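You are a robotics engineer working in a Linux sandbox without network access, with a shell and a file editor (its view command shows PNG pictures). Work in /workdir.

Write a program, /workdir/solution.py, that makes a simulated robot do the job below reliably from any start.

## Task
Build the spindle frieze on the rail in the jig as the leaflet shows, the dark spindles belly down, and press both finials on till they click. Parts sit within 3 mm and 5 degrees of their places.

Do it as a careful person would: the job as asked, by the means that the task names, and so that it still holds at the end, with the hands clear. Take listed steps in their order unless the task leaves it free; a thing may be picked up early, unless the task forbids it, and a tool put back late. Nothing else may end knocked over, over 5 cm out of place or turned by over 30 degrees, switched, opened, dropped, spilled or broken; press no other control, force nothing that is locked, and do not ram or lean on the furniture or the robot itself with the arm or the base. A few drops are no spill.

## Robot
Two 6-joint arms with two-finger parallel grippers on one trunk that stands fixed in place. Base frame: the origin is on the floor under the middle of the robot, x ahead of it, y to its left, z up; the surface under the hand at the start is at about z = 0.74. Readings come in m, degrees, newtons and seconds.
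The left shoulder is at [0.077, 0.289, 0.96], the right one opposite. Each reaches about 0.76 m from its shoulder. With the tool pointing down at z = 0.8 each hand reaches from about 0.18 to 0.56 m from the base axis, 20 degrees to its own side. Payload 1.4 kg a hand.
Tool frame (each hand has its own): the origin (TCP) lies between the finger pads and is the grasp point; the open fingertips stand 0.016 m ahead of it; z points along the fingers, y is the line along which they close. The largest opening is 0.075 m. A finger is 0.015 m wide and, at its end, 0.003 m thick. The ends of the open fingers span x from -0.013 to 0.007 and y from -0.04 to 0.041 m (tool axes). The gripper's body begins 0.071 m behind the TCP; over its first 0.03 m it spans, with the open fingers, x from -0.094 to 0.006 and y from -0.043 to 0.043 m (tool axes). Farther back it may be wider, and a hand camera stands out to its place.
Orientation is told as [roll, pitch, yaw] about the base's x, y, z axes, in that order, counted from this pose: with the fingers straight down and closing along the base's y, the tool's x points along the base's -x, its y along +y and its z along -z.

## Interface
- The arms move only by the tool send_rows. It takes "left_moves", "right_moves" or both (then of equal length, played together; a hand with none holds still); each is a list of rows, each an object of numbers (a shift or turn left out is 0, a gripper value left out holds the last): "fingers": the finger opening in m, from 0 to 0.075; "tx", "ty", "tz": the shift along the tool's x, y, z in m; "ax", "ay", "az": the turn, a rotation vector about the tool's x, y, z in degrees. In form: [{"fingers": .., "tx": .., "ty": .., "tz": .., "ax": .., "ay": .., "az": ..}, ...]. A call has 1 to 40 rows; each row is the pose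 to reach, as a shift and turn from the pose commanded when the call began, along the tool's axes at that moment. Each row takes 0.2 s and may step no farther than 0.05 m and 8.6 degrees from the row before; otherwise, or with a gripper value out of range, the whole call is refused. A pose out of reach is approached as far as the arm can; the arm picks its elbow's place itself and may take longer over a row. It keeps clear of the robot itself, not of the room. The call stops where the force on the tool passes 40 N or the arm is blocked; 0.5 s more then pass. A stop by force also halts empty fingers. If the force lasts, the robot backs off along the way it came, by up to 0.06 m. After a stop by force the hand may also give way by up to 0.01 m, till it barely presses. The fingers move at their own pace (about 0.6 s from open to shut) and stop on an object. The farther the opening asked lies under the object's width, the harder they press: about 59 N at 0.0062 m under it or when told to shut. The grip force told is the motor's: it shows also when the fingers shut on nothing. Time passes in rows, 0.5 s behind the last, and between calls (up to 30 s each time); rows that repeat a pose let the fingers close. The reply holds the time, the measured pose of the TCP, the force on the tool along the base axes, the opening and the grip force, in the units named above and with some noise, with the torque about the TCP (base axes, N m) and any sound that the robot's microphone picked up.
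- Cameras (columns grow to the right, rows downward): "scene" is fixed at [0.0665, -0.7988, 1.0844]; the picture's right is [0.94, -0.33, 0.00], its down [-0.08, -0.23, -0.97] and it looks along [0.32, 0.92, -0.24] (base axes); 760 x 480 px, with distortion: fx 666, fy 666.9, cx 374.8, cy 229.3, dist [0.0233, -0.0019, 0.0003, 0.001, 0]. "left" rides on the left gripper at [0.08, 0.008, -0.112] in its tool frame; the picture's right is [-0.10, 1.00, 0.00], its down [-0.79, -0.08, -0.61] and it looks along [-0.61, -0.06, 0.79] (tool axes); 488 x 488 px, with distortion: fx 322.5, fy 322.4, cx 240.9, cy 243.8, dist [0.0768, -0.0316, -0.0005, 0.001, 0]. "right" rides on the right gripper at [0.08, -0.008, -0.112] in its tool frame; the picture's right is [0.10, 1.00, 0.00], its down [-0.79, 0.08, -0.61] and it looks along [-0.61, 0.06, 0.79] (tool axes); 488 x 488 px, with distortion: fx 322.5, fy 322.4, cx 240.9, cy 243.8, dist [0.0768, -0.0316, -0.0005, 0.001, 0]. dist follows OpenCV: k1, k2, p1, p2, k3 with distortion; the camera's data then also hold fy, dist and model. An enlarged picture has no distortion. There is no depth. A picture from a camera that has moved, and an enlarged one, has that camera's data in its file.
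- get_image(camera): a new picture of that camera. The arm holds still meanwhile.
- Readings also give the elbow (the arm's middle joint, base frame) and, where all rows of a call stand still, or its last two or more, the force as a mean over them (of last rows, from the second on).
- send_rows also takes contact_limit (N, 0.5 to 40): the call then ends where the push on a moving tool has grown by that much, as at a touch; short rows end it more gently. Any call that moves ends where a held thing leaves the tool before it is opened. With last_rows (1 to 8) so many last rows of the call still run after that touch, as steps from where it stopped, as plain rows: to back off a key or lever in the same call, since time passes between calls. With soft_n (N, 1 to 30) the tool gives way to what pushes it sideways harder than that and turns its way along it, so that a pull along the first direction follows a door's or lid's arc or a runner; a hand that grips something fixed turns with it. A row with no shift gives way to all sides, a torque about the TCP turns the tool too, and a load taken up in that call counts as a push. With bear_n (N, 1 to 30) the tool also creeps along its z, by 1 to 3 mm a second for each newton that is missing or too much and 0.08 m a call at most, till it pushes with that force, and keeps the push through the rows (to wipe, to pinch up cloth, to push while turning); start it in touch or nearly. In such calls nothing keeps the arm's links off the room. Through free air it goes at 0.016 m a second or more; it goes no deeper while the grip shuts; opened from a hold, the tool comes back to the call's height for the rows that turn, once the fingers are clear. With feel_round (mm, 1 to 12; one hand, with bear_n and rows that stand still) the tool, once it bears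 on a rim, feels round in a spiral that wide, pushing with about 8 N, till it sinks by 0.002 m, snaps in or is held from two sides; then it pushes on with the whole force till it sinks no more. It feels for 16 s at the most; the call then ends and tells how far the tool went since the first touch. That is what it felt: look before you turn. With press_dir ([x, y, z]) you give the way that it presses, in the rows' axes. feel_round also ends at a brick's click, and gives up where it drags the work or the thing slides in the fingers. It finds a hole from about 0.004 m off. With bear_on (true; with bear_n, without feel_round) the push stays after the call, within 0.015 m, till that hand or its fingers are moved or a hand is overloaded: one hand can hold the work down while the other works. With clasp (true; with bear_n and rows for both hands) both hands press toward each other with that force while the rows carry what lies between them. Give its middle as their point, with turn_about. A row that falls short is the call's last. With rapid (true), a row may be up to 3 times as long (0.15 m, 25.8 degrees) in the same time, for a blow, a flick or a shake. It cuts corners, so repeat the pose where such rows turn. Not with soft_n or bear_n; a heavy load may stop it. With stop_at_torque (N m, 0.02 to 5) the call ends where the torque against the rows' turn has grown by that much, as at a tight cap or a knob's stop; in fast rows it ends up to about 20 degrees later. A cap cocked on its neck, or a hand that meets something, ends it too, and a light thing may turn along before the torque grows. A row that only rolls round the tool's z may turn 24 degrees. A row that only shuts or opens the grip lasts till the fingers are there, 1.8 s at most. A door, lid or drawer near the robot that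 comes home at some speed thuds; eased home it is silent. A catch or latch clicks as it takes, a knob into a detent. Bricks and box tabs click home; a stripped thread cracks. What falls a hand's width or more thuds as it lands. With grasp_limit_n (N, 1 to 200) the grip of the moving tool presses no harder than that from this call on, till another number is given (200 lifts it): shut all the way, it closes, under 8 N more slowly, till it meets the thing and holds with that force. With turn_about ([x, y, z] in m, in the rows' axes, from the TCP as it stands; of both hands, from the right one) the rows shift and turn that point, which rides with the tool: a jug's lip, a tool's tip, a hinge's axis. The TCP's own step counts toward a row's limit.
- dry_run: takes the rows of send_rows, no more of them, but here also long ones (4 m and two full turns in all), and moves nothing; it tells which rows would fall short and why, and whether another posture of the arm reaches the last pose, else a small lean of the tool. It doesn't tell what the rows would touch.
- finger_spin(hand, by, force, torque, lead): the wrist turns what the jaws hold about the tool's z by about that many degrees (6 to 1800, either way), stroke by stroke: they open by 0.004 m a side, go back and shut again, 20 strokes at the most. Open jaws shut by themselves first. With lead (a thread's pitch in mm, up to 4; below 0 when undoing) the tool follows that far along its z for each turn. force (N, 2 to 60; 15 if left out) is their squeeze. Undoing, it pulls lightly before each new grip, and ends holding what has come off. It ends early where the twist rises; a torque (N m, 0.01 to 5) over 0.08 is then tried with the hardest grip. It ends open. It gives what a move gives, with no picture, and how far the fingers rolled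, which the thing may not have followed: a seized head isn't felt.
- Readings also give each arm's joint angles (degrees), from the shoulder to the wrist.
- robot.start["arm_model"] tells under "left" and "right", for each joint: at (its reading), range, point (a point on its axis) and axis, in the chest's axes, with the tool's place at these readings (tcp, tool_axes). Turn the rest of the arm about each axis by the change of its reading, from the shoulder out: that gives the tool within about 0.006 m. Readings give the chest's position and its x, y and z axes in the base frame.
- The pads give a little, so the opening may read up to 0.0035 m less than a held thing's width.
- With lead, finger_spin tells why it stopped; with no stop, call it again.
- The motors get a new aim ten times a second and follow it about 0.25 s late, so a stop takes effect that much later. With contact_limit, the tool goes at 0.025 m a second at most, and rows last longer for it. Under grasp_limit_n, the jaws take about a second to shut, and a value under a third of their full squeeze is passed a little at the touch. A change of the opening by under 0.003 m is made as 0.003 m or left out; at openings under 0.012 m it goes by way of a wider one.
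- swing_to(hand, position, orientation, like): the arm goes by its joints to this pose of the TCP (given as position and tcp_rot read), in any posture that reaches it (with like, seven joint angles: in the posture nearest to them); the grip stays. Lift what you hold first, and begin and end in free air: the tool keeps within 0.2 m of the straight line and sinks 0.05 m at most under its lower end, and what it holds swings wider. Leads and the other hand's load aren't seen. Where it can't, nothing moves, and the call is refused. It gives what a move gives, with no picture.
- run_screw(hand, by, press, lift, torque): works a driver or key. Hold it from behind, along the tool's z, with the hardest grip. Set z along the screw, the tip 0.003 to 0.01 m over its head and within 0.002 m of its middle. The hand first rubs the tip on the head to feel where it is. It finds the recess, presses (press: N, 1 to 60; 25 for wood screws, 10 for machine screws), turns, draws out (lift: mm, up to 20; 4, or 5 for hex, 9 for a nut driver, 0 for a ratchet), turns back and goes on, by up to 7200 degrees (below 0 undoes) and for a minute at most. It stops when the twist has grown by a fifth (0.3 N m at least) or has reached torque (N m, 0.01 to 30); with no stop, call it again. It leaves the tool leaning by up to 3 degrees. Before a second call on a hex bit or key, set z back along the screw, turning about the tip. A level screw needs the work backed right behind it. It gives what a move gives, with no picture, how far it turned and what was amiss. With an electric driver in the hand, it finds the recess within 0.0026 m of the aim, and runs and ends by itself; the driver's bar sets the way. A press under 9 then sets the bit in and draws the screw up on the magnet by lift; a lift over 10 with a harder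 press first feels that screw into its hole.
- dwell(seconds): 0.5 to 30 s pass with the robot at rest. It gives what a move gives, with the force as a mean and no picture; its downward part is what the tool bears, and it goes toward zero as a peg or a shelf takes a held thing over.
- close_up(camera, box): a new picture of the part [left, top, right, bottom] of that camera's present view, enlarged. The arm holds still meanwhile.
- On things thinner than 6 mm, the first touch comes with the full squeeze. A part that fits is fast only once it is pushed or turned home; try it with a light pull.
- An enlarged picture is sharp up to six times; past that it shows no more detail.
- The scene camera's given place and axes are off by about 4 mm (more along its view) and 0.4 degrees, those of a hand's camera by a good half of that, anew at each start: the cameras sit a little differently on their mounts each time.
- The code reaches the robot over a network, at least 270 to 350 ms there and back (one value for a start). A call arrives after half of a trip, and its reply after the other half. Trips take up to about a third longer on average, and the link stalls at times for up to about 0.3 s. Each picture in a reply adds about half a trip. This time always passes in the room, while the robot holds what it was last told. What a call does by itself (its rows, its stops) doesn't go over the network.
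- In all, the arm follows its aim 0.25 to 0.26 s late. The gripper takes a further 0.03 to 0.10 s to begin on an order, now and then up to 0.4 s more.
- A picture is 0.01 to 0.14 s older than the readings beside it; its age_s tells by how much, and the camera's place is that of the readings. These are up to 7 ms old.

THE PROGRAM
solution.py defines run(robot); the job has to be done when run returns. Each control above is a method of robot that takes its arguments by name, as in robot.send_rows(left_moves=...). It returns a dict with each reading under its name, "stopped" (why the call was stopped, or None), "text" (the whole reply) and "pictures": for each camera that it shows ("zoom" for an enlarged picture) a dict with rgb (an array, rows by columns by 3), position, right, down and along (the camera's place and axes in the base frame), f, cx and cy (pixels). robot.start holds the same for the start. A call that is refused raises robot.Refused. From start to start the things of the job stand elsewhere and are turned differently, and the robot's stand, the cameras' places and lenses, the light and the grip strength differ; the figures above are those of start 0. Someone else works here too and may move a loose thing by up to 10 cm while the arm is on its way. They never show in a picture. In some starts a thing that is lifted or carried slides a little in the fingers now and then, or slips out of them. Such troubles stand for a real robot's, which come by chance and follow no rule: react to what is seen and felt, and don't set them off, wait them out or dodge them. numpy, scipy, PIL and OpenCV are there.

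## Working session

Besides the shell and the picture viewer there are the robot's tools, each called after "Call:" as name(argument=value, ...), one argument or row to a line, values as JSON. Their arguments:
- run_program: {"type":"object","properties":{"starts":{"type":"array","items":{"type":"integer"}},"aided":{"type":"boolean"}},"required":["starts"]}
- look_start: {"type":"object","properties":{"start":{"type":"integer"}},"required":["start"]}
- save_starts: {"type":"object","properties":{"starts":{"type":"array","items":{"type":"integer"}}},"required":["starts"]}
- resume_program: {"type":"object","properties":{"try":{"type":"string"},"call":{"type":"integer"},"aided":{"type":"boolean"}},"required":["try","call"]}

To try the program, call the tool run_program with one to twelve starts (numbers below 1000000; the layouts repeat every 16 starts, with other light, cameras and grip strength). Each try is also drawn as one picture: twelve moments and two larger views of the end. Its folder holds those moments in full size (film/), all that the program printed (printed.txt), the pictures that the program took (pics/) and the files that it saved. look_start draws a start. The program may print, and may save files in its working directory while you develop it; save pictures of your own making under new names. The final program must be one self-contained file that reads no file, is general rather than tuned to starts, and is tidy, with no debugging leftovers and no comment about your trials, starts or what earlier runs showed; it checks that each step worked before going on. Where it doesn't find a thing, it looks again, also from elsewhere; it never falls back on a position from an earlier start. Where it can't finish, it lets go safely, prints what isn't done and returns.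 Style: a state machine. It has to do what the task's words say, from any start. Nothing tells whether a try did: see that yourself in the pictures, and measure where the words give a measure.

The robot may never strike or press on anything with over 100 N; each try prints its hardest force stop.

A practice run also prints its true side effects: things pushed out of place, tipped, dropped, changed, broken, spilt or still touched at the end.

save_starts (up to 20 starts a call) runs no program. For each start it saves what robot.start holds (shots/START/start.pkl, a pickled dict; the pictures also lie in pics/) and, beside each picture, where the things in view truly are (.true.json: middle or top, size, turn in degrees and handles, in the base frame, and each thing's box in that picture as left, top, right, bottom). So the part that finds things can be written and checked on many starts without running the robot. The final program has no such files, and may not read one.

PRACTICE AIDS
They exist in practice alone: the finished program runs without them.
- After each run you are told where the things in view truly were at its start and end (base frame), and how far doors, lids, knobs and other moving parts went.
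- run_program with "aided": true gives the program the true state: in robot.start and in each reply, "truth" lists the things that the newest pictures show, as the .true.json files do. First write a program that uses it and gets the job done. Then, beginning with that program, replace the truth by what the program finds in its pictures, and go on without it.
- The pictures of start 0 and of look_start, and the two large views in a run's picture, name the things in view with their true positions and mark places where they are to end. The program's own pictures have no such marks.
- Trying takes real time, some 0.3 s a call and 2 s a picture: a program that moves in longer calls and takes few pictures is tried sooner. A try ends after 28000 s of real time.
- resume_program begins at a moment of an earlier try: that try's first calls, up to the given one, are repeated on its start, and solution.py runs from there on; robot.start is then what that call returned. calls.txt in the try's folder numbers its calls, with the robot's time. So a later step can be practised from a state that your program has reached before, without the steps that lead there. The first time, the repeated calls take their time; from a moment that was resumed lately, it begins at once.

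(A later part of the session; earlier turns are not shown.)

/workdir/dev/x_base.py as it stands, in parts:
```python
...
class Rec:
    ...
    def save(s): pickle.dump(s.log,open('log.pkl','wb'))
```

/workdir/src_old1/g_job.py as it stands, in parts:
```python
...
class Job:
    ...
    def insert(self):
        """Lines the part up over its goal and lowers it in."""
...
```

Call:
run_program(
  starts=[4200,4201,4202,4203,4204,4205,4206,4207,4208,4209,4210,4211],
)

```text
start 4200: the program ran to its end; ended at 603 s after 328 calls; force stops 0; side effects: none; picture: runs/042_start4200/film.png
truly, at the start (base frame, m): top rail middle [0.317, 0.104, 0.751], turned -85.0 degrees; ball spindle middle [0.395, 0.365, 0.81], turned -90.0 degrees; vase spindle middle [0.34, 0.365, 0.81], turned -90.0 degrees; ball spindle middle [0.45, 0.365, 0.81], turned -90.0 degrees; vase spindle middle [0.505, 0.365, 0.81], turned -90.0 degrees; ball spindle middle [0.56, 0.365, 0.81], turned -90.0 degrees; end post middle [0.485, -0.175, 0.82], turned -90.0 degrees; end post middle [0.55, -0.175, 0.82], turned -90.0 degrees; acorn finial middle [0.366, -0.179, 0.778], turned -100.0 degrees; acorn finial middle [0.44, -0.172, 0.778], turned -96.0 degrees; bottom rail middle [0.46, 0.095, 0.763], turned -90.0 degrees; lift crank wheel middle [0.33, 0.81, 1.017], turned to -0.0 degrees (shut 0.0, open 2880.0); leaflet middle [0.653, 0.102, 0.873], turned -94.0 degrees
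truly, at the end (base frame, m): top rail middle [0.46, 0.095, 0.885], turned -90.0 degrees; ball spindle middle [0.46, -0.009, 0.824], turned -150.0 degrees; vase spindle middle [0.46, 0.043, 0.824], turned -150.0 degrees; ball spindle middle [0.46, 0.095, 0.824], turned -136.0 degrees; vase spindle middle [0.46, 0.147, 0.824], turned -121.0 degrees; ball spindle middle [0.461, 0.199, 0.824], turned -106.0 degrees; end post middle [0.46, 0.251, 0.834], turned 90.0 degrees; end post middle [0.46, -0.061, 0.834], turned 0.0 degrees; acorn finial middle [0.46, 0.251, 0.915], turned -39.0 degrees; acorn finial middle [0.46, -0.061, 0.915], turned -81.0 degrees; brass lever middle [0.338, -0.415, 0.755], turned -90.0 degrees; steel lever middle [0.395, -0.415, 0.755], turned -90.0 degrees; copper lever middle [0.451, -0.415, 0.755], turned -90.0 degrees; dead bolt middle [0.525, -0.394, 0.748], turned -90.0 degrees; cross screwdriver middle [0.33, -0.635, 0.755], turned 90.0 degrees; latch bolt middle [0.585, -0.4, 0.747], turned -90.0 degrees
truly, parts that move: lift crank wheel turns from 0 (shut) to 2880 (open) degrees: -0 at the start, -0 to -0 on the way, -0 at the end
Done: the frieze is built.

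start 4201: the program ran to its end; ended at 584 s after 328 calls; force stops 0; side effects: none; picture: runs/042_start4201/film.png
truly, at the start (base frame, m): top rail middle [0.236, -0.009, 0.751], turned -88.0 degrees; ball spindle middle [0.295, 0.215, 0.81], turned -90.0 degrees; vase spindle middle [0.24, 0.215, 0.81], turned -90.0 degrees; ball spindle middle [0.35, 0.215, 0.81], turned -90.0 degrees; vase spindle middle [0.405, 0.215, 0.81], turned -90.0 degrees; ball spindle middle [0.46, 0.215, 0.81], turned -90.0 degrees; end post middle [0.385, -0.325, 0.82], turned -90.0 degrees; end post middle [0.45, -0.325, 0.82], turned -90.0 degrees; acorn finial middle [0.244, -0.315, 0.778], turned -89.0 degrees; acorn finial middle [0.343, -0.337, 0.778], turned -90.0 degrees; bottom rail middle [0.36, -0.055, 0.763], turned -90.0 degrees; dead bolt middle [0.425, -0.544, 0.748], turned -90.0 degrees; leaflet middle [0.686, -0.161, 0.873], turned -85.0 degrees; latch bolt middle [0.485, -0.55, 0.747], turned -90.0 degrees
truly, at the end (base frame, m): top rail middle [0.36, -0.055, 0.885], turned -90.0 degrees; ball spindle middle [0.36, -0.159, 0.824], turned -120.0 degrees; vase spindle middle [0.36, -0.107, 0.824], turned -90.0 degrees; ball spindle middle [0.36, -0.055, 0.824], turned -120.0 degrees; vase spindle middle [0.36, -0.003, 0.824], turned -120.0 degrees; ball spindle middle [0.36, 0.049, 0.824], turned -135.0 degrees; end post middle [0.36, 0.101, 0.834], turned -90.0 degrees; end post middle [0.359, -0.211, 0.834], turned 0.0 degrees; acorn finial middle [0.359, -0.211, 0.915], turned -76.0 degrees; acorn finial middle [0.36, 0.101, 0.915], turned -15.0 degrees; lift crank wheel middle [0.23, 0.66, 1.017], turned to -0.0 degrees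 (shut 0.0, open 2880.0); steel lever middle [0.295, -0.565, 0.755], turned -90.0 degrees; copper lever middle [0.351, -0.565, 0.755], turned -90.0 degrees; dead bolt middle [0.425, -0.544, 0.748], turned -90.0 degrees; latch bolt middle [0.485, -0.55, 0.747], turned -90.0 degrees; bottom rail middle [0.36, -0.055, 0.763], turned -90.0 degrees
truly, parts that move: lift crank wheel turns from 0 (shut) to 2880 (open) degrees: -0 at the start, -0 to -0 on the way, -0 at the end; lift brake lever turns from 0 (shut) to 25 (open) degrees: -0 at the start, -0 to -0 on the way, -0 at the end
Done: the frieze is built.

start 4202: the program ran to its end; ended at 556 s after 298 calls; force stops 0; side effects: none; picture: runs/042_start4202/film.png
truly, at the start (base frame, m): top rail middle [0.259, 0.0, 0.751], turned 99.0 degrees; ball spindle middle [0.295, 0.265, 0.81], turned -90.0 degrees; vase spindle middle [0.24, 0.265, 0.81], turned -90.0 degrees; ball spindle middle [0.35, 0.265, 0.81], turned -90.0 degrees; vase spindle middle [0.405, 0.265, 0.81], turned -90.0 degrees; ball spindle middle [0.46, 0.265, 0.81], turned -90.0 degrees; end post middle [0.385, -0.275, 0.82], turned -90.0 degrees; end post middle [0.45, -0.275, 0.82], turned -90.0 degrees; acorn finial middle [0.259, -0.275, 0.778], turned -89.0 degrees; acorn finial middle [0.336, -0.266, 0.778], turned -83.0 degrees; lift crank wheel middle [0.23, 0.71, 1.017], turned to -0.0 degrees (shut 0.0, open 2880.0); dead bolt middle [0.425, -0.494, 0.748], turned -90.0 degrees; steel lever middle [0.295, -0.515, 0.755], turned -90.0 degrees; copper lever middle [0.351, -0.515, 0.755], turned -90.0 degrees; brass lever middle [0.238, -0.515, 0.755], turned -90.0 degrees; latch bolt middle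 [0.485, -0.5, 0.747], turned -90.0 degrees
truly, at the end (base frame, m): top rail middle [0.36, -0.006, 0.885], turned 90.0 degrees; ball spindle middle [0.36, -0.109, 0.824], turned -135.0 degrees; vase spindle middle [0.36, -0.057, 0.824], turned -165.0 degrees; ball spindle middle [0.36, -0.006, 0.824], turned -135.0 degrees; vase spindle middle [0.36, 0.047, 0.824], turned -135.0 degrees; ball spindle middle [0.36, 0.099, 0.824], turned -120.0 degrees; end post middle [0.36, 0.151, 0.834], turned 0.0 degrees; end post middle [0.36, -0.162, 0.834], turned 0.0 degrees; acorn finial middle [0.36, 0.151, 0.915], turned -53.0 degrees; acorn finial middle [0.36, -0.162, 0.915], turned -53.0 degrees; steel lever middle [0.295, -0.515, 0.755], turned -90.0 degrees; brass lever middle [0.238, -0.515, 0.755], turned -90.0 degrees; copper lever middle [0.351, -0.515, 0.755], turned -90.0 degrees; dead bolt middle [0.425, -0.494, 0.748], turned -90.0 degrees; lift crank wheel middle [0.23, 0.71, 1.017], turned to -0.0 degrees (shut 0.0, open 2880.0); latch bolt middle [0.485, -0.5, 0.747], turned -90.0 degrees
truly, parts that move: lift crank wheel turns from 0 (shut) to 2880 (open) degrees: -0 at the start, -0 to -0 on the way, -0 at the end
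Done: the frieze is built.

start 4203: the program ran to its end; ended at 615 s after 326 calls; force stops 0; side effects: none; picture: runs/042_start4203/film.png
truly, at the start (base frame, m): top rail middle [0.232, 0.073, 0.751], turned -79.0 degrees; ball spindle middle [0.295, 0.365, 0.81], turned -90.0 degrees; vase spindle middle [0.24, 0.365, 0.81], turned -90.0 degrees; ball spindle middle [0.35, 0.365, 0.81], turned -90.0 degrees; vase spindle middle [0.405, 0.365, 0.81], turned -90.0 degrees; ball spindle middle [0.46, 0.365, 0.81], turned -90.0 degrees; end post middle [0.385, -0.175, 0.82], turned -90.0 degrees; end post middle [0.45, -0.175, 0.82], turned -90.0 degrees; acorn finial middle [0.255, -0.171, 0.778], turned -98.0 degrees; acorn finial middle [0.33, -0.183, 0.778], turned -85.0 degrees; bottom rail middle [0.36, 0.095, 0.763], turned -90.0 degrees; leaflet middle [0.696, 0.051, 0.873], turned -84.0 degrees
truly, at the end (base frame, m): top rail middle [0.36, 0.095, 0.885], turned -90.0 degrees; ball spindle middle [0.36, -0.009, 0.824], turned -150.0 degrees; vase spindle middle [0.36, 0.043, 0.824], turned -120.0 degrees; ball spindle middle [0.359, 0.095, 0.824], turned -135.0 degrees; vase spindle middle [0.36, 0.147, 0.824], turned -120.0 degrees; ball spindle middle [0.361, 0.199, 0.824], turned -105.0 degrees; end post middle [0.36, 0.251, 0.834], turned 0.0 degrees; end post middle [0.36, -0.061, 0.834], turned 0.0 degrees; acorn finial middle [0.36, 0.251, 0.915], turned -37.0 degrees; acorn finial middle [0.36, -0.061, 0.915], turned -69.0 degrees; steel lever middle [0.295, -0.415, 0.755], turned -90.0 degrees; brass lever middle [0.238, -0.415, 0.755], turned -90.0 degrees; copper lever middle [0.351, -0.415, 0.755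], turned -90.0 degrees; dead bolt middle [0.425, -0.394, 0.748], turned -90.0 degrees; latch bolt middle [0.485, -0.4, 0.747], turned -90.0 degrees; bottom rail middle [0.36, 0.095, 0.763], turned -90.0 degrees
Done: the frieze is built.

start 4204: the program ran to its end; ended at 603 s after 318 calls; force stops 0; side effects: none; picture: runs/042_start4204/film.png
truly, at the start (base frame, m): top rail middle [0.277, 0.127, 0.751], turned -85.0 degrees; ball spindle middle [0.345, 0.365, 0.81], turned -90.0 degrees; vase spindle middle [0.29, 0.365, 0.81], turned -90.0 degrees; ball spindle middle [0.4, 0.365, 0.81], turned -90.0 degrees; vase spindle middle [0.455, 0.365, 0.81], turned -90.0 degrees; ball spindle middle [0.51, 0.365, 0.81], turned -90.0 degrees; end post middle [0.435, -0.175, 0.82], turned -90.0 degrees; end post middle [0.5, -0.175, 0.82], turned -90.0 degrees; acorn finial middle [0.321, -0.168, 0.778], turned -102.0 degrees; acorn finial middle [0.37, -0.17, 0.778], turned -81.0 degrees; bottom rail middle [0.41, 0.095, 0.763], turned -90.0 degrees; lift crank wheel middle [0.28, 0.81, 1.017], turned to -0.0 degrees (shut 0.0, open 2880.0); brass lever middle [0.288, -0.415, 0.755], turned -90.0 degrees; steel lever middle [0.345, -0.415, 0.755], turned -90.0 degrees; dead bolt middle [0.475, -0.394, 0.748], turned -90.0 degrees; copper lever middle [0.401, -0.415, 0.755], turned -90.0 degrees
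truly, at the end (base frame, m): top rail middle [0.41, 0.095, 0.885], turned -90.0 degrees; ball spindle middle [0.41, -0.009, 0.824], turned -150.0 degrees; vase spindle middle [0.41, 0.043, 0.824], turned -150.0 degrees; ball spindle middle [0.41, 0.095, 0.824], turned -135.0 degrees; vase spindle middle [0.409, 0.147, 0.824], turned -135.0 degrees; ball spindle middle [0.409, 0.199, 0.824], turned -105.0 degrees; end post middle [0.41, 0.251, 0.834], turned 0.0 degrees; end post middle [0.41, -0.061, 0.834], turned 0.0 degrees; acorn finial middle [0.41, 0.251, 0.915], turned -40.0 degrees; acorn finial middle [0.41, -0.061, 0.915], turned -68.0 degrees; brass lever middle [0.288, -0.415, 0.755], turned -90.0 degrees; steel lever middle [0.345, -0.415, 0.755], turned -90.0 degrees; copper lever middle [0.401, -0.415, 0.755], turned -90.0 degrees; dead bolt middle [0.475, -0.394, 0.748], turned -90.0 degrees; latch bolt middle [0.535, -0.4, 0.747], turned -90.0 degrees; bottom rail middle [0.41, 0.095, 0.763], turned -90.0 degrees
truly, parts that move: lift crank wheel turns from 0 (shut) to 2880 (open) degrees: -0 at the start, -0 to -0 on the way, -0 at the end
Done: the frieze is built.

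start 4205: the program ran to its end; ended at 546 s after 309 calls; force stops 0; side effects: none; picture: runs/042_start4205/film.png
truly, at the start (base frame, m): top rail middle [0.333, -0.147, 0.751], turned -104.0 degrees; ball spindle middle [0.395, 0.165, 0.81], turned -90.0 degrees; vase spindle middle [0.34, 0.165, 0.81], turned -90.0 degrees; ball spindle middle [0.45, 0.165, 0.81], turned -90.0 degrees; vase spindle middle [0.505, 0.165, 0.81], turned -90.0 degrees; ball spindle middle [0.56, 0.165, 0.81], turned -90.0 degrees; end post middle [0.485, -0.375, 0.82], turned -90.0 degrees; end post middle [0.55, -0.375, 0.82], turned -90.0 degrees; acorn finial middle [0.341, -0.386, 0.778], turned -88.0 degrees; acorn finial middle [0.394, -0.374, 0.778], turned -84.0 degrees; lift crank wheel middle [0.33, 0.61, 1.017], turned to -0.0 degrees (shut 0.0, open 2880.0); bottom rail middle [0.46, -0.105, 0.763], turned -90.0 degrees; lift brake lever middle [0.509, 0.665, 0.805], turned to -0.0 degrees (shut 0.0, open 25.0)
truly, at the end (base frame, m): top rail middle [0.46, -0.105, 0.885], turned -90.0 degrees; ball spindle middle [0.46, -0.209, 0.824], turned -149.0 degrees; vase spindle middle [0.46, -0.156, 0.824], turned -135.0 degrees; ball spindle middle [0.46, -0.105, 0.824], turned -120.0 degrees; vase spindle middle [0.46, -0.053, 0.824], turned -120.0 degrees; ball spindle middle [0.46, -0.001, 0.824], turned -120.0 degrees; end post middle [0.461, 0.051, 0.834], turned 0.0 degrees; end post middle [0.46, -0.261, 0.834], turned 0.0 degrees; acorn finial middle [0.461, 0.051, 0.915], turned -27.0 degrees; acorn finial middle [0.46, -0.261, 0.915], turned -69.0 degrees; lift crank wheel middle [0.33, 0.61, 1.017], turned to -0.0 degrees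 (shut 0.0, open 2880.0); brass lever middle [0.338, -0.615, 0.755], turned -90.0 degrees; steel lever middle [0.395, -0.615, 0.755], turned -90.0 degrees; bottom rail middle [0.46, -0.105, 0.763], turned -90.0 degrees; copper lever middle [0.451, -0.615, 0.755], turned -90.0 degrees; dead bolt middle [0.525, -0.594, 0.748], turned -90.0 degrees
truly, parts that move: lift crank wheel turns from 0 (shut) to 2880 (open) degrees: -0 at the start, -0 to -0 on the way, -0 at the end; lift brake lever turns from 0 (shut) to 25 (open) degrees: -0 at the start, -0 to -0 on the way, -0 at the end
Done: the frieze is built.

start 4206: the program ran to its end; ended at 597 s after 340 calls; force stops 0; side effects: none; picture: runs/042_start4206/film.png
truly, at the start (base frame, m): top rail middle [0.372, 0.031, 0.751], turned -92.0 degrees; ball spindle middle [0.445, 0.315, 0.81], turned -90.0 degrees; vase spindle middle [0.39, 0.315, 0.81], turned -90.0 degrees; ball spindle middle [0.5, 0.315, 0.81], turned -90.0 degrees; vase spindle middle [0.555, 0.315, 0.81], turned -90.0 degrees; ball spindle middle [0.61, 0.315, 0.81], turned -90.0 degrees; end post middle [0.535, -0.225, 0.82], turned -90.0 degrees; end post middle [0.6, -0.225, 0.82], turned -90.0 degrees; acorn finial middle [0.42, -0.217, 0.778], turned -93.0 degrees; acorn finial middle [0.479, -0.228, 0.778], turned -87.0 degrees; brass lever middle [0.388, -0.465, 0.755], turned -90.0 degrees; steel lever middle [0.445, -0.465, 0.755], turned -90.0 degrees; copper lever middle [0.501, -0.465, 0.755], turned -90.0 degrees; lift crank wheel middle [0.38, 0.76, 1.017], turned to -0.0 degrees (shut 0.0, open 2880.0); cross screwdriver middle [0.38, -0.685, 0.755], turned 90.0 degrees; dead bolt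 middle [0.575, -0.444, 0.748], turned -90.0 degrees
truly, at the end (base frame, m): top rail middle [0.51, 0.045, 0.885], turned -90.0 degrees; ball spindle middle [0.51, -0.059, 0.824], turned -135.0 degrees; vase spindle middle [0.51, -0.007, 0.824], turned -134.0 degrees; ball spindle middle [0.51, 0.045, 0.824], turned -120.0 degrees; vase spindle middle [0.51, 0.097, 0.824], turned -105.0 degrees; ball spindle middle [0.51, 0.149, 0.824], turned -105.0 degrees; end post middle [0.51, 0.201, 0.834], turned 0.0 degrees; end post middle [0.51, -0.111, 0.834], turned 0.0 degrees; acorn finial middle [0.51, 0.201, 0.915], turned -46.0 degrees; acorn finial middle [0.51, -0.111, 0.915], turned -85.0 degrees; brass lever middle [0.388, -0.465, 0.755], turned -90.0 degrees; steel lever middle [0.445, -0.465, 0.755], turned -90.0 degrees; copper lever middle [0.501, -0.465, 0.755], turned -90.0 degrees; dead bolt middle [0.575, -0.444, 0.748], turned -90.0 degrees; lift crank wheel middle [0.38, 0.76, 1.017], turned to -0.0 degrees (shut 0.0, open 2880.0); cross screwdriver middle [0.38, -0.685, 0.755], turned 90.0 degrees
truly, parts that move: lift crank wheel turns from 0 (shut) to 2880 (open) degrees: -0 at the start, -0 to -0 on the way, -0 at the end
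Done: the frieze is built.

start 4207: the program ran to its end; ended at 605 s after 342 calls; force stops 0; side effects: none; picture: runs/042_start4207/film.png
truly, at the start (base frame, m): top rail middle [0.379, -0.025, 0.751], turned -98.0 degrees; ball spindle middle [0.445, 0.265, 0.81], turned -90.0 degrees; vase spindle middle [0.39, 0.265, 0.81], turned -90.0 degrees; ball spindle middle [0.5, 0.265, 0.81], turned -90.0 degrees; vase spindle middle [0.555, 0.265, 0.81], turned -90.0 degrees; ball spindle middle [0.61, 0.265, 0.81], turned -90.0 degrees; end post middle [0.535, -0.275, 0.82], turned -90.0 degrees; end post middle [0.6, -0.275, 0.82], turned -90.0 degrees; acorn finial middle [0.401, -0.27, 0.778], turned -85.0 degrees; acorn finial middle [0.489, -0.267, 0.778], turned -90.0 degrees; brass lever middle [0.388, -0.515, 0.755], turned -90.0 degrees; steel lever middle [0.445, -0.515, 0.755], turned -90.0 degrees; copper lever middle [0.501, -0.515, 0.755], turned -90.0 degrees; cross screwdriver middle [0.38, -0.735, 0.755], turned 90.0 degrees; dead bolt middle [0.575, -0.494, 0.748], turned -90.0 degrees; latch bolt middle [0.635, -0.5, 0.747], turned -90.0 degrees
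truly, at the end (base frame, m): top rail middle [0.51, -0.005, 0.885], turned -90.0 degrees; ball spindle middle [0.509, -0.109, 0.824], turned -135.0 degrees; vase spindle middle [0.51, -0.057, 0.824], turned -105.0 degrees; ball spindle middle [0.509, -0.005, 0.824], turned -120.0 degrees; vase spindle middle [0.51, 0.047, 0.824], turned -135.0 degrees; ball spindle middle [0.51, 0.099, 0.824], turned -120.0 degrees; end post middle [0.51, 0.151, 0.834], turned -90.0 degrees; end post middle [0.51, -0.161, 0.834], turned 0.0 degrees; acorn finial middle [0.51, 0.151, 0.915], turned -37.0 degrees; acorn finial middle [0.51, -0.161, 0.915], turned -75.0 degrees; brass lever middle [0.388, -0.515, 0.755], turned -90.0 degrees; steel lever middle [0.445, -0.515, 0.755], turned -90.0 degrees; copper lever middle [0.501, -0.515, 0.755], turned -90.0 degrees; dead bolt middle [0.575, -0.494, 0.748], turned -90.0 degrees
truly, parts that move: lift crank wheel turns from 0 (shut) to 2880 (open) degrees: -0 at the start, -0 to -0 on the way, -0 at the end
Done: the frieze is built.

start 4208: the program ran to its end; ended at 532 s after 296 calls; force stops 0; side effects: none; picture: runs/042_start4208/film.png
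truly, at the start (base frame, m): top rail middle [0.291, 0.031, 0.751], turned 96.0 degrees; ball spindle middle [0.345, 0.265, 0.81], turned -90.0 degrees; vase spindle middle [0.29, 0.265, 0.81], turned -90.0 degrees; ball spindle middle [0.4, 0.265, 0.81], turned -90.0 degrees; vase spindle middle [0.455, 0.265, 0.81], turned -90.0 degrees; ball spindle middle [0.51, 0.265, 0.81], turned -90.0 degrees; end post middle [0.435, -0.275, 0.82], turned -90.0 degrees; end post middle [0.5, -0.275, 0.82], turned -90.0 degrees; acorn finial middle [0.309, -0.281, 0.778], turned -87.0 degrees; acorn finial middle [0.38, -0.269, 0.778], turned -103.0 degrees; bottom rail middle [0.41, -0.005, 0.763], turned -90.0 degrees; leaflet middle [0.666, -0.064, 0.873], turned -88.0 degrees; dead bolt middle [0.475, -0.494, 0.748], turned -90.0 degrees
truly, at the end (base frame, m): top rail middle [0.41, -0.005, 0.885], turned 90.0 degrees; ball spindle middle [0.41, -0.109, 0.824], turned -120.0 degrees; vase spindle middle [0.41, -0.057, 0.824], turned -120.0 degrees; ball spindle middle [0.41, -0.005, 0.824], turned -135.0 degrees; vase spindle middle [0.41, 0.047, 0.824], turned -120.0 degrees; ball spindle middle [0.41, 0.099, 0.824], turned -120.0 degrees; end post middle [0.41, 0.151, 0.834], turned 0.0 degrees; end post middle [0.41, -0.161, 0.834], turned 0.0 degrees; acorn finial middle [0.41, 0.151, 0.915], turned -56.0 degrees; acorn finial middle [0.41, -0.161, 0.915], turned -97.0 degrees; brass lever middle [0.288, -0.515, 0.755], turned -90.0 degrees; steel lever middle [0.345, -0.515, 0.755], turned -90.0 degrees; copper lever middle [0.401, -0.515, 0.755], turned -90.0 degrees; lift crank wheel middle [0.28, 0.71, 1.017], turned to -0.0 degrees (shut 0.0, open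 2880.0); dead bolt middle [0.475, -0.494, 0.748], turned -90.0 degrees; latch bolt middle [0.535, -0.5, 0.747], turned -90.0 degrees
truly, parts that move: lift crank wheel turns from 0 (shut) to 2880 (open) degrees: -0 at the start, -0 to -0 on the way, -0 at the end
Done: the frieze is built.

start 4209: the program ran to its end; ended at 588 s after 338 calls; force stops 0; side effects: none; picture: runs/042_start4209/film.png
truly, at the start (base frame, m): top rail middle [0.357, -0.05, 0.751], turned 89.0 degrees; ball spindle middle [0.395, 0.265, 0.81], turned -90.0 degrees; vase spindle middle [0.34, 0.265, 0.81], turned -90.0 degrees; ball spindle middle [0.45, 0.265, 0.81], turned -90.0 degrees; vase spindle middle [0.505, 0.265, 0.81], turned -90.0 degrees; ball spindle middle [0.56, 0.265, 0.81], turned -90.0 degrees; end post middle [0.485, -0.275, 0.82], turned -90.0 degrees; end post middle [0.55, -0.275, 0.82], turned -90.0 degrees; acorn finial middle [0.347, -0.28, 0.778], turned -102.0 degrees; acorn finial middle [0.414, -0.281, 0.778], turned -87.0 degrees; bottom rail middle [0.46, -0.005, 0.763], turned -90.0 degrees; brass lever middle [0.338, -0.515, 0.755], turned -90.0 degrees; steel lever middle [0.395, -0.515, 0.755], turned -90.0 degrees
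truly, at the end (base frame, m): top rail middle [0.46, -0.005, 0.885], turned 90.0 degrees; ball spindle middle [0.46, -0.11, 0.824], turned -135.0 degrees; vase spindle middle [0.46, -0.057, 0.824], turned -135.0 degrees; ball spindle middle [0.46, -0.005, 0.824], turned -119.0 degrees; vase spindle middle [0.459, 0.047, 0.824], turned -135.0 degrees; ball spindle middle [0.46, 0.099, 0.824], turned -120.0 degrees; end post middle [0.46, 0.15, 0.834], turned -90.0 degrees; end post middle [0.46, -0.161, 0.835], turned 0.0 degrees; acorn finial middle [0.46, 0.15, 0.915], turned -97.0 degrees; acorn finial middle [0.46, -0.161, 0.915], turned -71.0 degrees; brass lever middle [0.338, -0.515, 0.755], turned -90.0 degrees; steel lever middle [0.395, -0.515, 0.755], turned -90.0 degrees; copper lever middle [0.451, -0.515, 0.755], turned -90.0 degrees; dead bolt middle [0.525, -0.494, 0.748], turned -90.0 degrees; latch bolt middle [0.585, -0.5, 0.747], turned -90.0 degrees
truly, parts that move: lift crank wheel turns from 0 (shut) to 2880 (open) degrees: -0 at the start, -0 to -0 on the way, -0 at the end
Done: the frieze is built.

start 4210: the program ran to its end; ended at 644 s after 350 calls; force stops 0; side effects: none; picture: runs/042_start4210/film.png
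truly, at the start (base frame, m): top rail middle [0.394, -0.03, 0.751], turned -100.0 degrees; ball spindle middle [0.445, 0.215, 0.81], turned -90.0 degrees; vase spindle middle [0.39, 0.215, 0.81], turned -90.0 degrees; ball spindle middle [0.5, 0.215, 0.81], turned -90.0 degrees; vase spindle middle [0.555, 0.215, 0.81], turned -90.0 degrees; ball spindle middle [0.61, 0.215, 0.81], turned -90.0 degrees; end post middle [0.535, -0.325, 0.82], turned -90.0 degrees; end post middle [0.6, -0.325, 0.82], turned -90.0 degrees; acorn finial middle [0.409, -0.324, 0.778], turned -113.0 degrees; acorn finial middle [0.488, -0.333, 0.778], turned -84.0 degrees; lift crank wheel middle [0.38, 0.66, 1.017], turned to -0.0 degrees (shut 0.0, open 2880.0); brass lever middle [0.388, -0.565, 0.755], turned -90.0 degrees; steel lever middle [0.445, -0.565, 0.755], turned -90.0 degrees; copper lever middle [0.501, -0.565, 0.755], turned -90.0 degrees; cross screwdriver middle [0.38, -0.785, 0.755], turned 90.0 degrees; dead bolt middle [0.575, -0.544, 0.748], turned -90.0 degrees
truly, at the end (base frame, m): top rail middle [0.51, -0.055, 0.885], turned -90.0 degrees; ball spindle middle [0.51, -0.159, 0.824], turned -120.0 degrees; vase spindle middle [0.51, -0.107, 0.824], turned -150.0 degrees; ball spindle middle [0.51, -0.055, 0.824], turned -105.0 degrees; vase spindle middle [0.51, -0.004, 0.824], turned -90.0 degrees; ball spindle middle [0.51, 0.048, 0.824], turned -105.0 degrees; end post middle [0.51, 0.1, 0.834], turned -90.0 degrees; end post middle [0.51, -0.211, 0.834], turned -90.0 degrees; acorn finial middle [0.51, 0.1, 0.915], turned -66.0 degrees; acorn finial middle [0.51, -0.211, 0.915], turned -68.0 degrees; lift crank wheel middle [0.38, 0.66, 1.017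], turned to -0.0 degrees (shut 0.0, open 2880.0); brass lever middle [0.388, -0.565, 0.755], turned -90.0 degrees; steel lever middle [0.445, -0.565, 0.755], turned -90.0 degrees; copper lever middle [0.501, -0.565, 0.755], turned -90.0 degrees; dead bolt middle [0.575, -0.544, 0.748], turned -90.0 degrees
truly, parts that move: lift crank wheel turns from 0 (shut) to 2880 (open) degrees: -0 at the start, -0 to -0 on the way, -0 at the end; lift brake lever turns from 0 (shut) to 25 (open) degrees: -0 at the start, -0 to -0 on the way, -0 at the end
Done: the frieze is built.

start 4211: the program ran to its end; ended at 620 s after 363 calls; force stops 0; side effects: none; picture: runs/042_start4211/film.png
truly, at the start (base frame, m): top rail middle [0.425, -0.03, 0.751], turned 82.0 degrees; ball spindle middle [0.445, 0.215, 0.81], turned -90.0 degrees; vase spindle middle [0.39, 0.215, 0.81], turned -90.0 degrees; ball spindle middle [0.5, 0.215, 0.81], turned -90.0 degrees; vase spindle middle [0.555, 0.215, 0.81], turned -90.0 degrees; ball spindle middle [0.61, 0.215, 0.81], turned -90.0 degrees; end post middle [0.535, -0.325, 0.82], turned -90.0 degrees; end post middle [0.6, -0.325, 0.82], turned -90.0 degrees; acorn finial middle [0.422, -0.333, 0.778], turned -87.0 degrees; acorn finial middle [0.491, -0.329, 0.778], turned -84.0 degrees; lift crank wheel middle [0.38, 0.66, 1.017], turned to -0.0 degrees (shut 0.0, open 2880.0); bottom rail middle [0.51, -0.055, 0.763], turned -90.0 degrees; lift brake lever middle [0.559, 0.715, 0.805], turned to -0.0 degrees (shut 0.0, open 25.0)
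truly, at the end (base frame, m): top rail middle [0.509, -0.055, 0.885], turned 90.0 degrees; ball spindle middle [0.51, -0.159, 0.824], turned -120.0 degrees; vase spindle middle [0.51, -0.107, 0.824], turned -149.0 degrees; ball spindle middle [0.51, -0.055, 0.824], turned -120.0 degrees; vase spindle middle [0.51, -0.002, 0.824], turned -135.0 degrees; ball spindle middle [0.51, 0.049, 0.824], turned -105.0 degrees; end post middle [0.51, 0.101, 0.834], turned -90.0 degrees; end post middle [0.51, -0.211, 0.834], turned 0.0 degrees; acorn finial middle [0.51, 0.101, 0.915], turned -42.0 degrees; acorn finial middle [0.51, -0.211, 0.915], turned -67.0 degrees; lift crank wheel middle [0.38, 0.66, 1.017], turned to -0.0 degrees (shut 0.0, open 2880.0); brass lever middle [0.388, -0.565, 0.755], turned -90.0 degrees; steel lever middle [0.445, -0.565, 0.755], turned -90.0 degrees; copper lever middle [0.501, -0.565, 0.755], turned -90.0 degrees; dead bolt middle [0.575, -0.544, 0.748], turned -90.0 degrees
truly, parts that move: lift crank wheel turns from 0 (shut) to 2880 (open) degrees: -0 at the start, -0 to -0 on the way, -0 at the end; lift brake lever turns from 0 (shut) to 25 (open) degrees: -0 at the start, -0 to -0 on the way, -0 at the end
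Done: the frieze is built.
```

```bash
cd /workdir; ls runs/042_start4200 runs/042_start4200/film; for d in runs/042_start42*; do echo $d $(grep -c -i -E "snap|click" $d/calls.txt) $(grep -i -o -E "heard[^;]*" $d/calls.txt | sort | uniq -c | tr '\n' ' '); done; head -5 runs/042_start4200/calls.txt; cat dev/sheet.py | head -30
```

```text
runs/042_start4200:
calls.txt
film
film.png
pics
printed.txt
solution.py

runs/042_start4200/film:
00_0s.png
01_31s.png
02_70s.png
03_92s.png
04_121s.png
05_156s.png
06_205s.png
07_257s.png
08_322s.png
09_403s.png
10_502s.png
11_603s.png
runs/042_start4200 0
runs/042_start4201 0
runs/042_start4202 0
runs/042_start4203 0
runs/042_start4204 0
runs/042_start4205 0
runs/042_start4206 0
runs/042_start4207 0
runs/042_start4208 0
runs/042_start4209 0
runs/042_start4210 0
runs/042_start4211 0
1 3.6 s send_rows
2 7.9 s send_rows
3 8.2 s get_image
4 12.0 s send_rows
5 12.3 s get_image
import sys
from PIL import Image, ImageDraw
def sheet(files,out,cols=3,scale=1.0,rot=False):
    ims=[Image.open(f).convert('RGB') if isinstance(f,str) else Image.fromarray(f) for f in files]
    if rot: ims=[i.rotate(180) for i in ims]
    ims=[i.resize((int(i.width*scale),int(i.height*scale)),Image.LANCZOS) for i in ims]
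    w=max(i.width for i in ims); h=max(i.height for i in ims)
    im=Image.new('RGB',(w*cols,h*((len(ims)+cols-1)//cols)))
    for k,i in enumerate(ims):
        im.paste(i,((k%cols)*w,(k//cols)*h))
        if isinstance(files[k],str): ImageDraw.Draw(im).text(((k%cols)*w+3,(k//cols)*h+3),files[k].split('/')[-1],fill=(255,255,0))
    im.save(out)
if __name__=='__main__':
    sheet(sys.argv[4:],sys.argv[1],int(sys.argv[2]),float(sys.argv[3]))
```

View /workdir/runs/042_start4209/film.png

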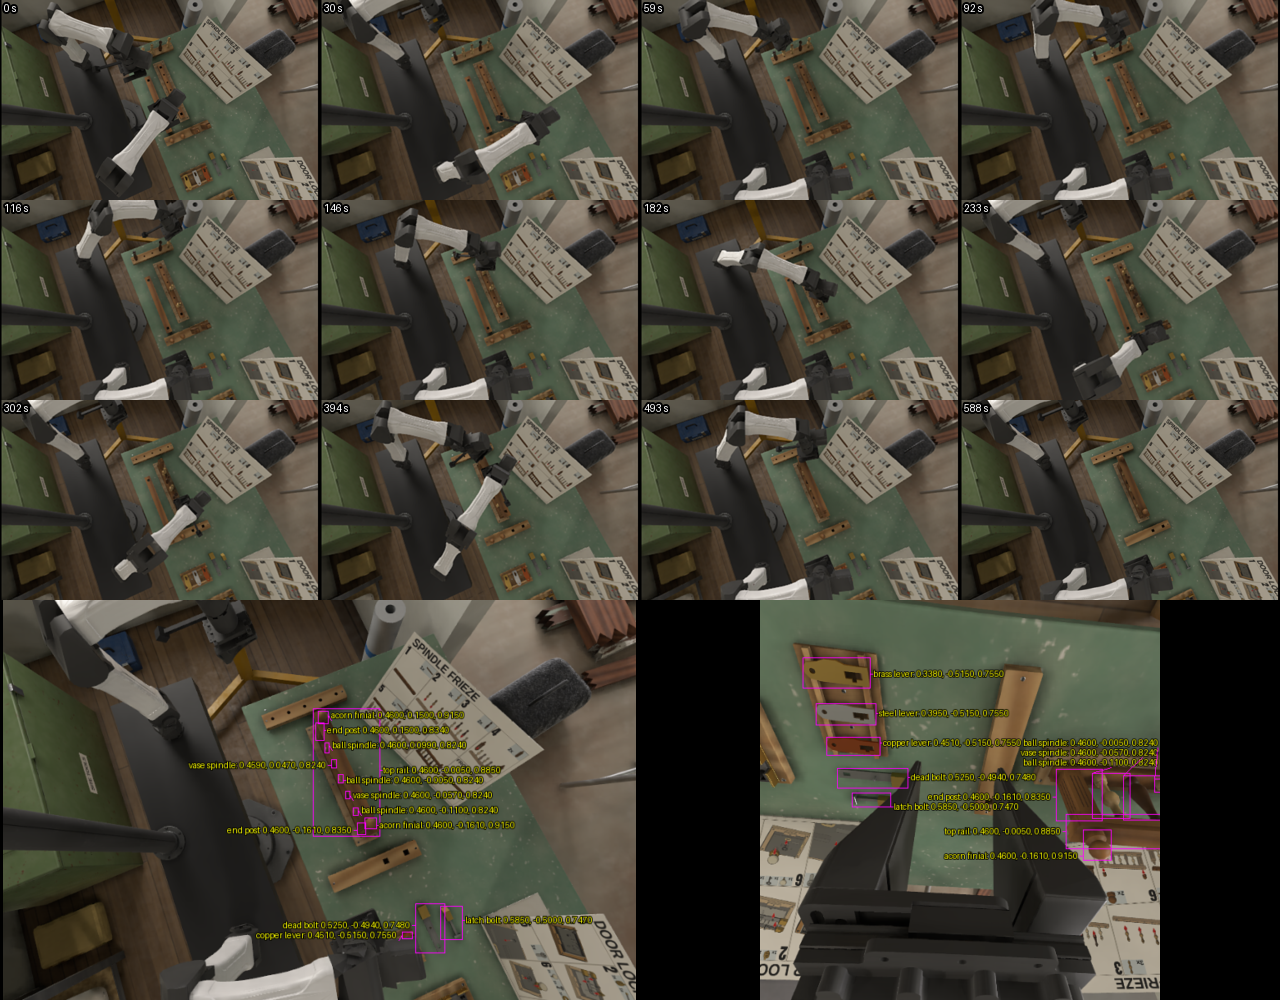

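```bash
cd /workdir; ls runs/042_start4200/pics | tail -6; python3 - <<'P'
import glob,sys
sys.path.insert(0,'dev')
from PIL import Image, ImageDraw
ims=[]
for d in sorted(glob.glob('runs/042_start42*')):
    fs=sorted(f for f in glob.glob(d+'/pics/*') if f.endswith(('.png','.jpg')))
    i=Image.open(fs[-1]).convert('RGB').rotate(180)
    i=i.crop((0,130,488,488))
    ImageDraw.Draw(i).text((3,3),d[-4:]+' '+fs[-1].split('/')[-1],fill=(255,255,0))
    ims.append(i)
W,H=ims[0].size
s=Image.new('RGB',(W*3,H*4))
for k,i in enumerate(ims): s.paste(i,((k%3)*W,(k//3)*H))
s.save('pics/end042.png')
P
```

```text
365_right.json
365_right.png
369_left.json
369_left.png
371_left.json
371_left.png
```

View /workdir/pics/end042.png

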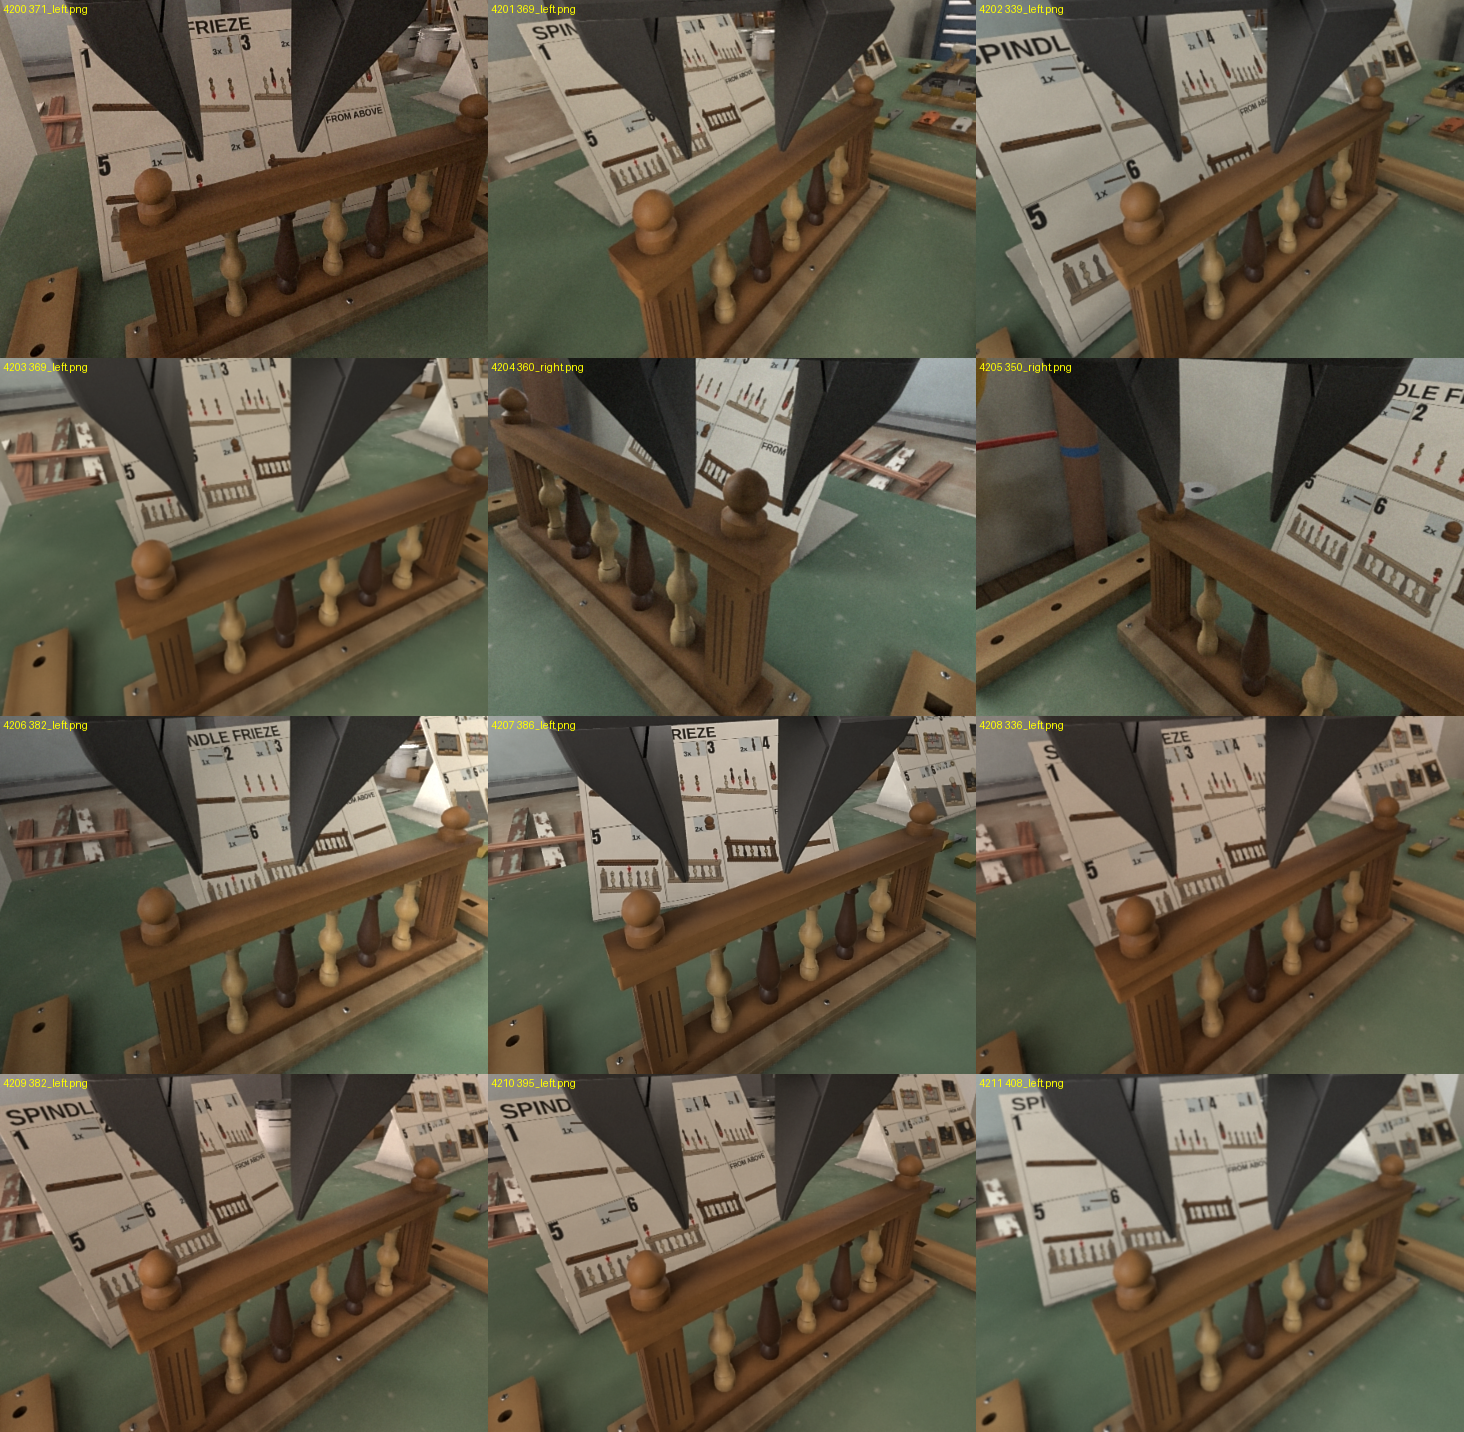

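```bash
cd /workdir; cat dev/debug_tail.py; cat dev/tr.sh; cat runs/042_start4200/pics/371_left.json | head -c 900; echo; cat runs/042_start4200/printed.txt; tail -5 runs/042_start4200/calls.txt
```

```text
# ================= practice-only instrumentation
import pickle, time, traceback, base64, zlib
_LOG = []
np.set_printoptions(precision=1, suppress=True, linewidth=200)
_locate, _place_camera = Bench.locate, Bench.place_camera
_print = print
_trace = open("trace.txt", "w")
_R = [None]
_U = np.r_[[MM] * 3, [DEG] * 3]


def print(*a):
    _print(*a, file=_trace, flush=True)
    if str(a[0]).startswith(("Stopped", "Traceback", "calls", "Not done", "Done")):
        _print(*a)


def _edges(view, bodies, wanted):
    try:
        e = Edges(view, bodies, wanted)
        e.project()
        off, cl = e.measure(1.0)
        return e.uv.astype(np.float32), e.kind, (np.abs(off) < 1.2) & (cl > .3)
    except Exception:
        return np.zeros((0, 2)), np.zeros(0, int), np.zeros(0, bool)


def _truth_of(view, part, bench):
    name = {"post": "end post", "finial": "acorn finial"}.get(part.name, part.name)
    mid = {"post": 60, "finial": 18, "top rail": 11}.get(part.name, 50)
    truth = getattr(view, "truth", None) or []
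    rail = [t for t in truth if t["name"] == "bottom rail"]
    if rail and not hasattr(Bench, "true_origin"):
        Bench.true_origin = np.array([*rail[0]["centre"][:2], .74])
    c = [np.array(t["centre"]) - Bench.true_origin for t in truth if t["name"] == name and "size" in t and hasattr(Bench, "true_origin")]
    if not c:
        return None
    mine = apply(inverse(bench.T) @ part.T, mid * MM * UP)
    return min((mine - x for x in c), key=length) / MM


def locate(self, view, part, cov, *a, **k):
    before = part.T.copy()
    out = _locate(self, view, part, cov, *a, **k)
    bodies = [b for b in self.bodies(view.arm) if b is not part] + [part]
    _LOG.append(dict(kind="locate", n=view.n, name=part.name, before=before, T=part.T.copy(), score=out, cov=cov, cam=view.T.copy(),
                     edges=_edges(view, bodies, [part]), err=_truth_of(view, part, self), held=part is view.arm.load, bench=self.T))
    return out


def place_camera(self, view, *a, **k):
    before = view.T.copy()
    out = _place_camera(self, view, *a, **k)
    e = _edges(view, self.bodies(view.arm), self.fixed[1:] + self.settled)
    _LOG.append(dict(kind="camera", n=view.n, side=view.arm.side, before=before, T=view.T.copy(), placed=out, edges=e, bench=self.T,
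                     blocked=np.packbits(view.blocked), mount=view.arm.mount, opening=view.arm.opening, angles=view.arm.angles, read=view.read,
                     world=[(b.name, b.T.copy(), b in self.settled) for b in self.parts], other=self.other(view.arm).tool(), truth=view.truth,
                     calibrated=view.arm.calibrated))
    if not out:
        print("   !! camera not placed, picture", view.n, len(e[0]), round(float(np.mean(e[2])), 2) if len(e[0]) else 0)
    return out


_picture, _misfit, _best_fit, _bear = Arm.picture, Kind.misfit, Bench.best_fit, Arm.bear_down


def picture(self):
    view = _picture(self)
    view.n, view.truth = self.robot.calls, self.robot.last.get("truth")
    return view


def misfit(self, part, T):
    out = _misfit(self, part, T)
    print("      misfit %.1f up %.1f lean %.1f" % (out[0] / MM, out[1] / MM, out[2] / DEG))
    return out


def best_fit(self, view, part, options, least):
    k, before = len(_LOG), part.T
    out = _best_fit(self, view, part, options, least)
    scores = [round(e["score"], 2) for e in _LOG[k:] if e["kind"] == "locate"]
    err = _truth_of(view, part, self)
    print("    fit", view.n, view.arm.side[0], part.name, scores if len(scores) < 4 else sorted(scores)[-3:], "moved", twist_between(before, part.T) / _U if len(options) < 3 else "",
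          "err", "" if err is None else err)
    return out


def bear_down(self, rest, depth):
    _bear(self, rest, depth)
    print("    bear", self.robot.calls, "F", self.force, "drift", twist_between(rest, self.read) / _U, "cmd", twist_between(self.read, self.commanded) / _U, self.opening)


Bench.locate, Bench.place_camera, Arm.picture, Kind.misfit, Bench.best_fit, Arm.bear_down = locate, place_camera, picture, misfit, best_fit, bear_down
_KNOWN = set()


class _Robot:
    def __init__(self, robot, start=None, calls=0):
        self._r, self.calls, self.start, self.Refused, self.last = robot, calls, start or robot.start, robot.Refused, robot.start

    def __getattr__(self, name):
        def call(**kw):
            self.calls += 1
            self.last = r = getattr(self._r, name)(**kw)
            _LOG.append(dict(kind="call", n=self.calls, name=name, kw=kw, reply={k: v for k, v in r.items() if k not in ("pictures", "truth")}))
            odd = {k: v for k, v in r.items() if not k.startswith(("left", "right", "chest")) and k not in ("t", "text", "pictures", "truth", "taken", "stops so far") and v is not None}
            if odd:
                print("   [call %d: %s]" % (self.calls, str(odd)[:300]))
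            return r
        return call


def _snapshot(job):
    b, idx = job.bench, lambda p: job.bench.parts.index(p) if p in job.bench.parts else None
    return dict(kind="state", n=job.robot.calls, T=b.T, parts=[(p.name, p.T, p in b.settled) for p in b.parts], part=idx(job.part), inspected=job.inspected,
                seats=[(idx(s.part), s.done, s.tries) for s in job.seats], last_seen=dict(job.last_seen), origin=getattr(Bench, "true_origin", None),
                arms=[{k: getattr(a, k) for k in ("errors", "doubt", "angles", "commanded", "mount", "calibrated", "read", "opening")} for a in job.arms])


def _restore(job, s):
    b = job.bench
    b.set_frame(s["T"])
    b.parts = [make(name, T) for name, T, _ in s["parts"]]
    b.settled = [p for p, x in zip(b.parts, s["parts"]) if x[2]]
    job.part, job.inspected, job.last_seen = None if s["part"] is None else b.parts[s["part"]], s["inspected"], s["last_seen"]
    for seat, (i, done, tries) in zip(job.seats, s["seats"]):
        seat.part, seat.done, seat.tries = None if i is None else b.parts[i], done, tries
    for a, d in zip(job.arms, s["arms"]):
        a.__dict__.update(d)
    if s["origin"] is not None:
        Bench.true_origin = s["origin"]


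def _wrap(name):
    inner = getattr(Job, name)

    def state(self):
        if name == "choose":
            _LOG.append(_snapshot(self))
        extra = ""
        if name == "approach":
            tool = self.part.T @ self.grip
            extra = "%s | %s tilt %.0f heading %.0f" % (self.seat, self.arm.side, np.degrees(np.arccos(-tool[2, 2])), np.degrees(np.arctan2(-tool[0, 1], tool[1, 1])))
            if self.seat.part is None and length(self.goal[:3, 3] - (self.bench.T @ self.seat.offset)[:3, 3]) > MM:
                extra += " stopover"
        if name == "lift":
            extra = "width %.1f" % (self.arm.opening / MM)
        print(name.upper(), self.robot.calls, extra)
        return inner(self)
    setattr(Job, name, state)


for _name in "survey take_stock hunt missing choose approach close lift carry align lower release dropped take_back meet hand_over rake press check inspect give_up finish".split():
    if hasattr(Job, _name):
        _wrap(_name)


def run(robot):
    t0 = time.time()
    resume = globals().get("_RESUME")
    try:
        if resume:
            start, s = pickle.loads(zlib.decompress(base64.b64decode(resume)))
            robot = _Robot(robot, start, s["n"])
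            job = Job(robot)
            _restore(job, s)
            globals().get("_experiment", lambda job: job.run(job.choose))(job)
        else:
            robot = _Robot(robot)
            start = {k: v for k, v in robot.start.items() if k != "truth"}
            start["pictures"] = {k: {**v, "rgb": np.zeros((4, 4, 3), np.uint8)} for k, v in start["pictures"].items()}
            _LOG.append(dict(kind="start", n=0, start=start))
            job = Job(robot)
            job.run(job.survey)
    except Exception:
        print(traceback.format_exc())
    finally:
        pickle.dump(_LOG, open("log.pkl", "wb"))
        print("calls", robot.calls, "real", round(time.time() - t0), "cpu", round(time.process_time()))
#!/bin/bash
# brief trace: states, drops, truths, odd calls
for d in /workdir/runs/$1*; do echo "== $(basename $d)"; grep -v "^    fit\|^      misfit\|^    bear" $d/trace.txt | sed -e "s/ at +0 mm along the rail//" -e "s/ mm along the rail//" -e "s/{'stopped': '\([^;']*\).*/\1]/" | cut -c1-130 | tr '\n' ';' | sed 's/ ;/;/g; s/;DROP /\nDROP /g'; echo; done
{"position": [0.2545, 0.252, 1.0514], "right": [0.3407, 0.9402, 0.0098], "down": [0.3494, -0.1362, 0.9271], "along": [0.8729, -0.3125, -0.3749], "f": 322.5, "cx": 240.9, "cy": 243.8, "fy": 322.4, "dist": [0.0768, -0.0316, -0.0005, 0.001, 0], "model": "radial", "age_s": 0.032}
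Done: the frieze is built.
324 593.8 s send_rows
325 594.1 s get_image
326 598.6 s send_rows
327 599.0 s get_image
328 602.5 s send_rows
```

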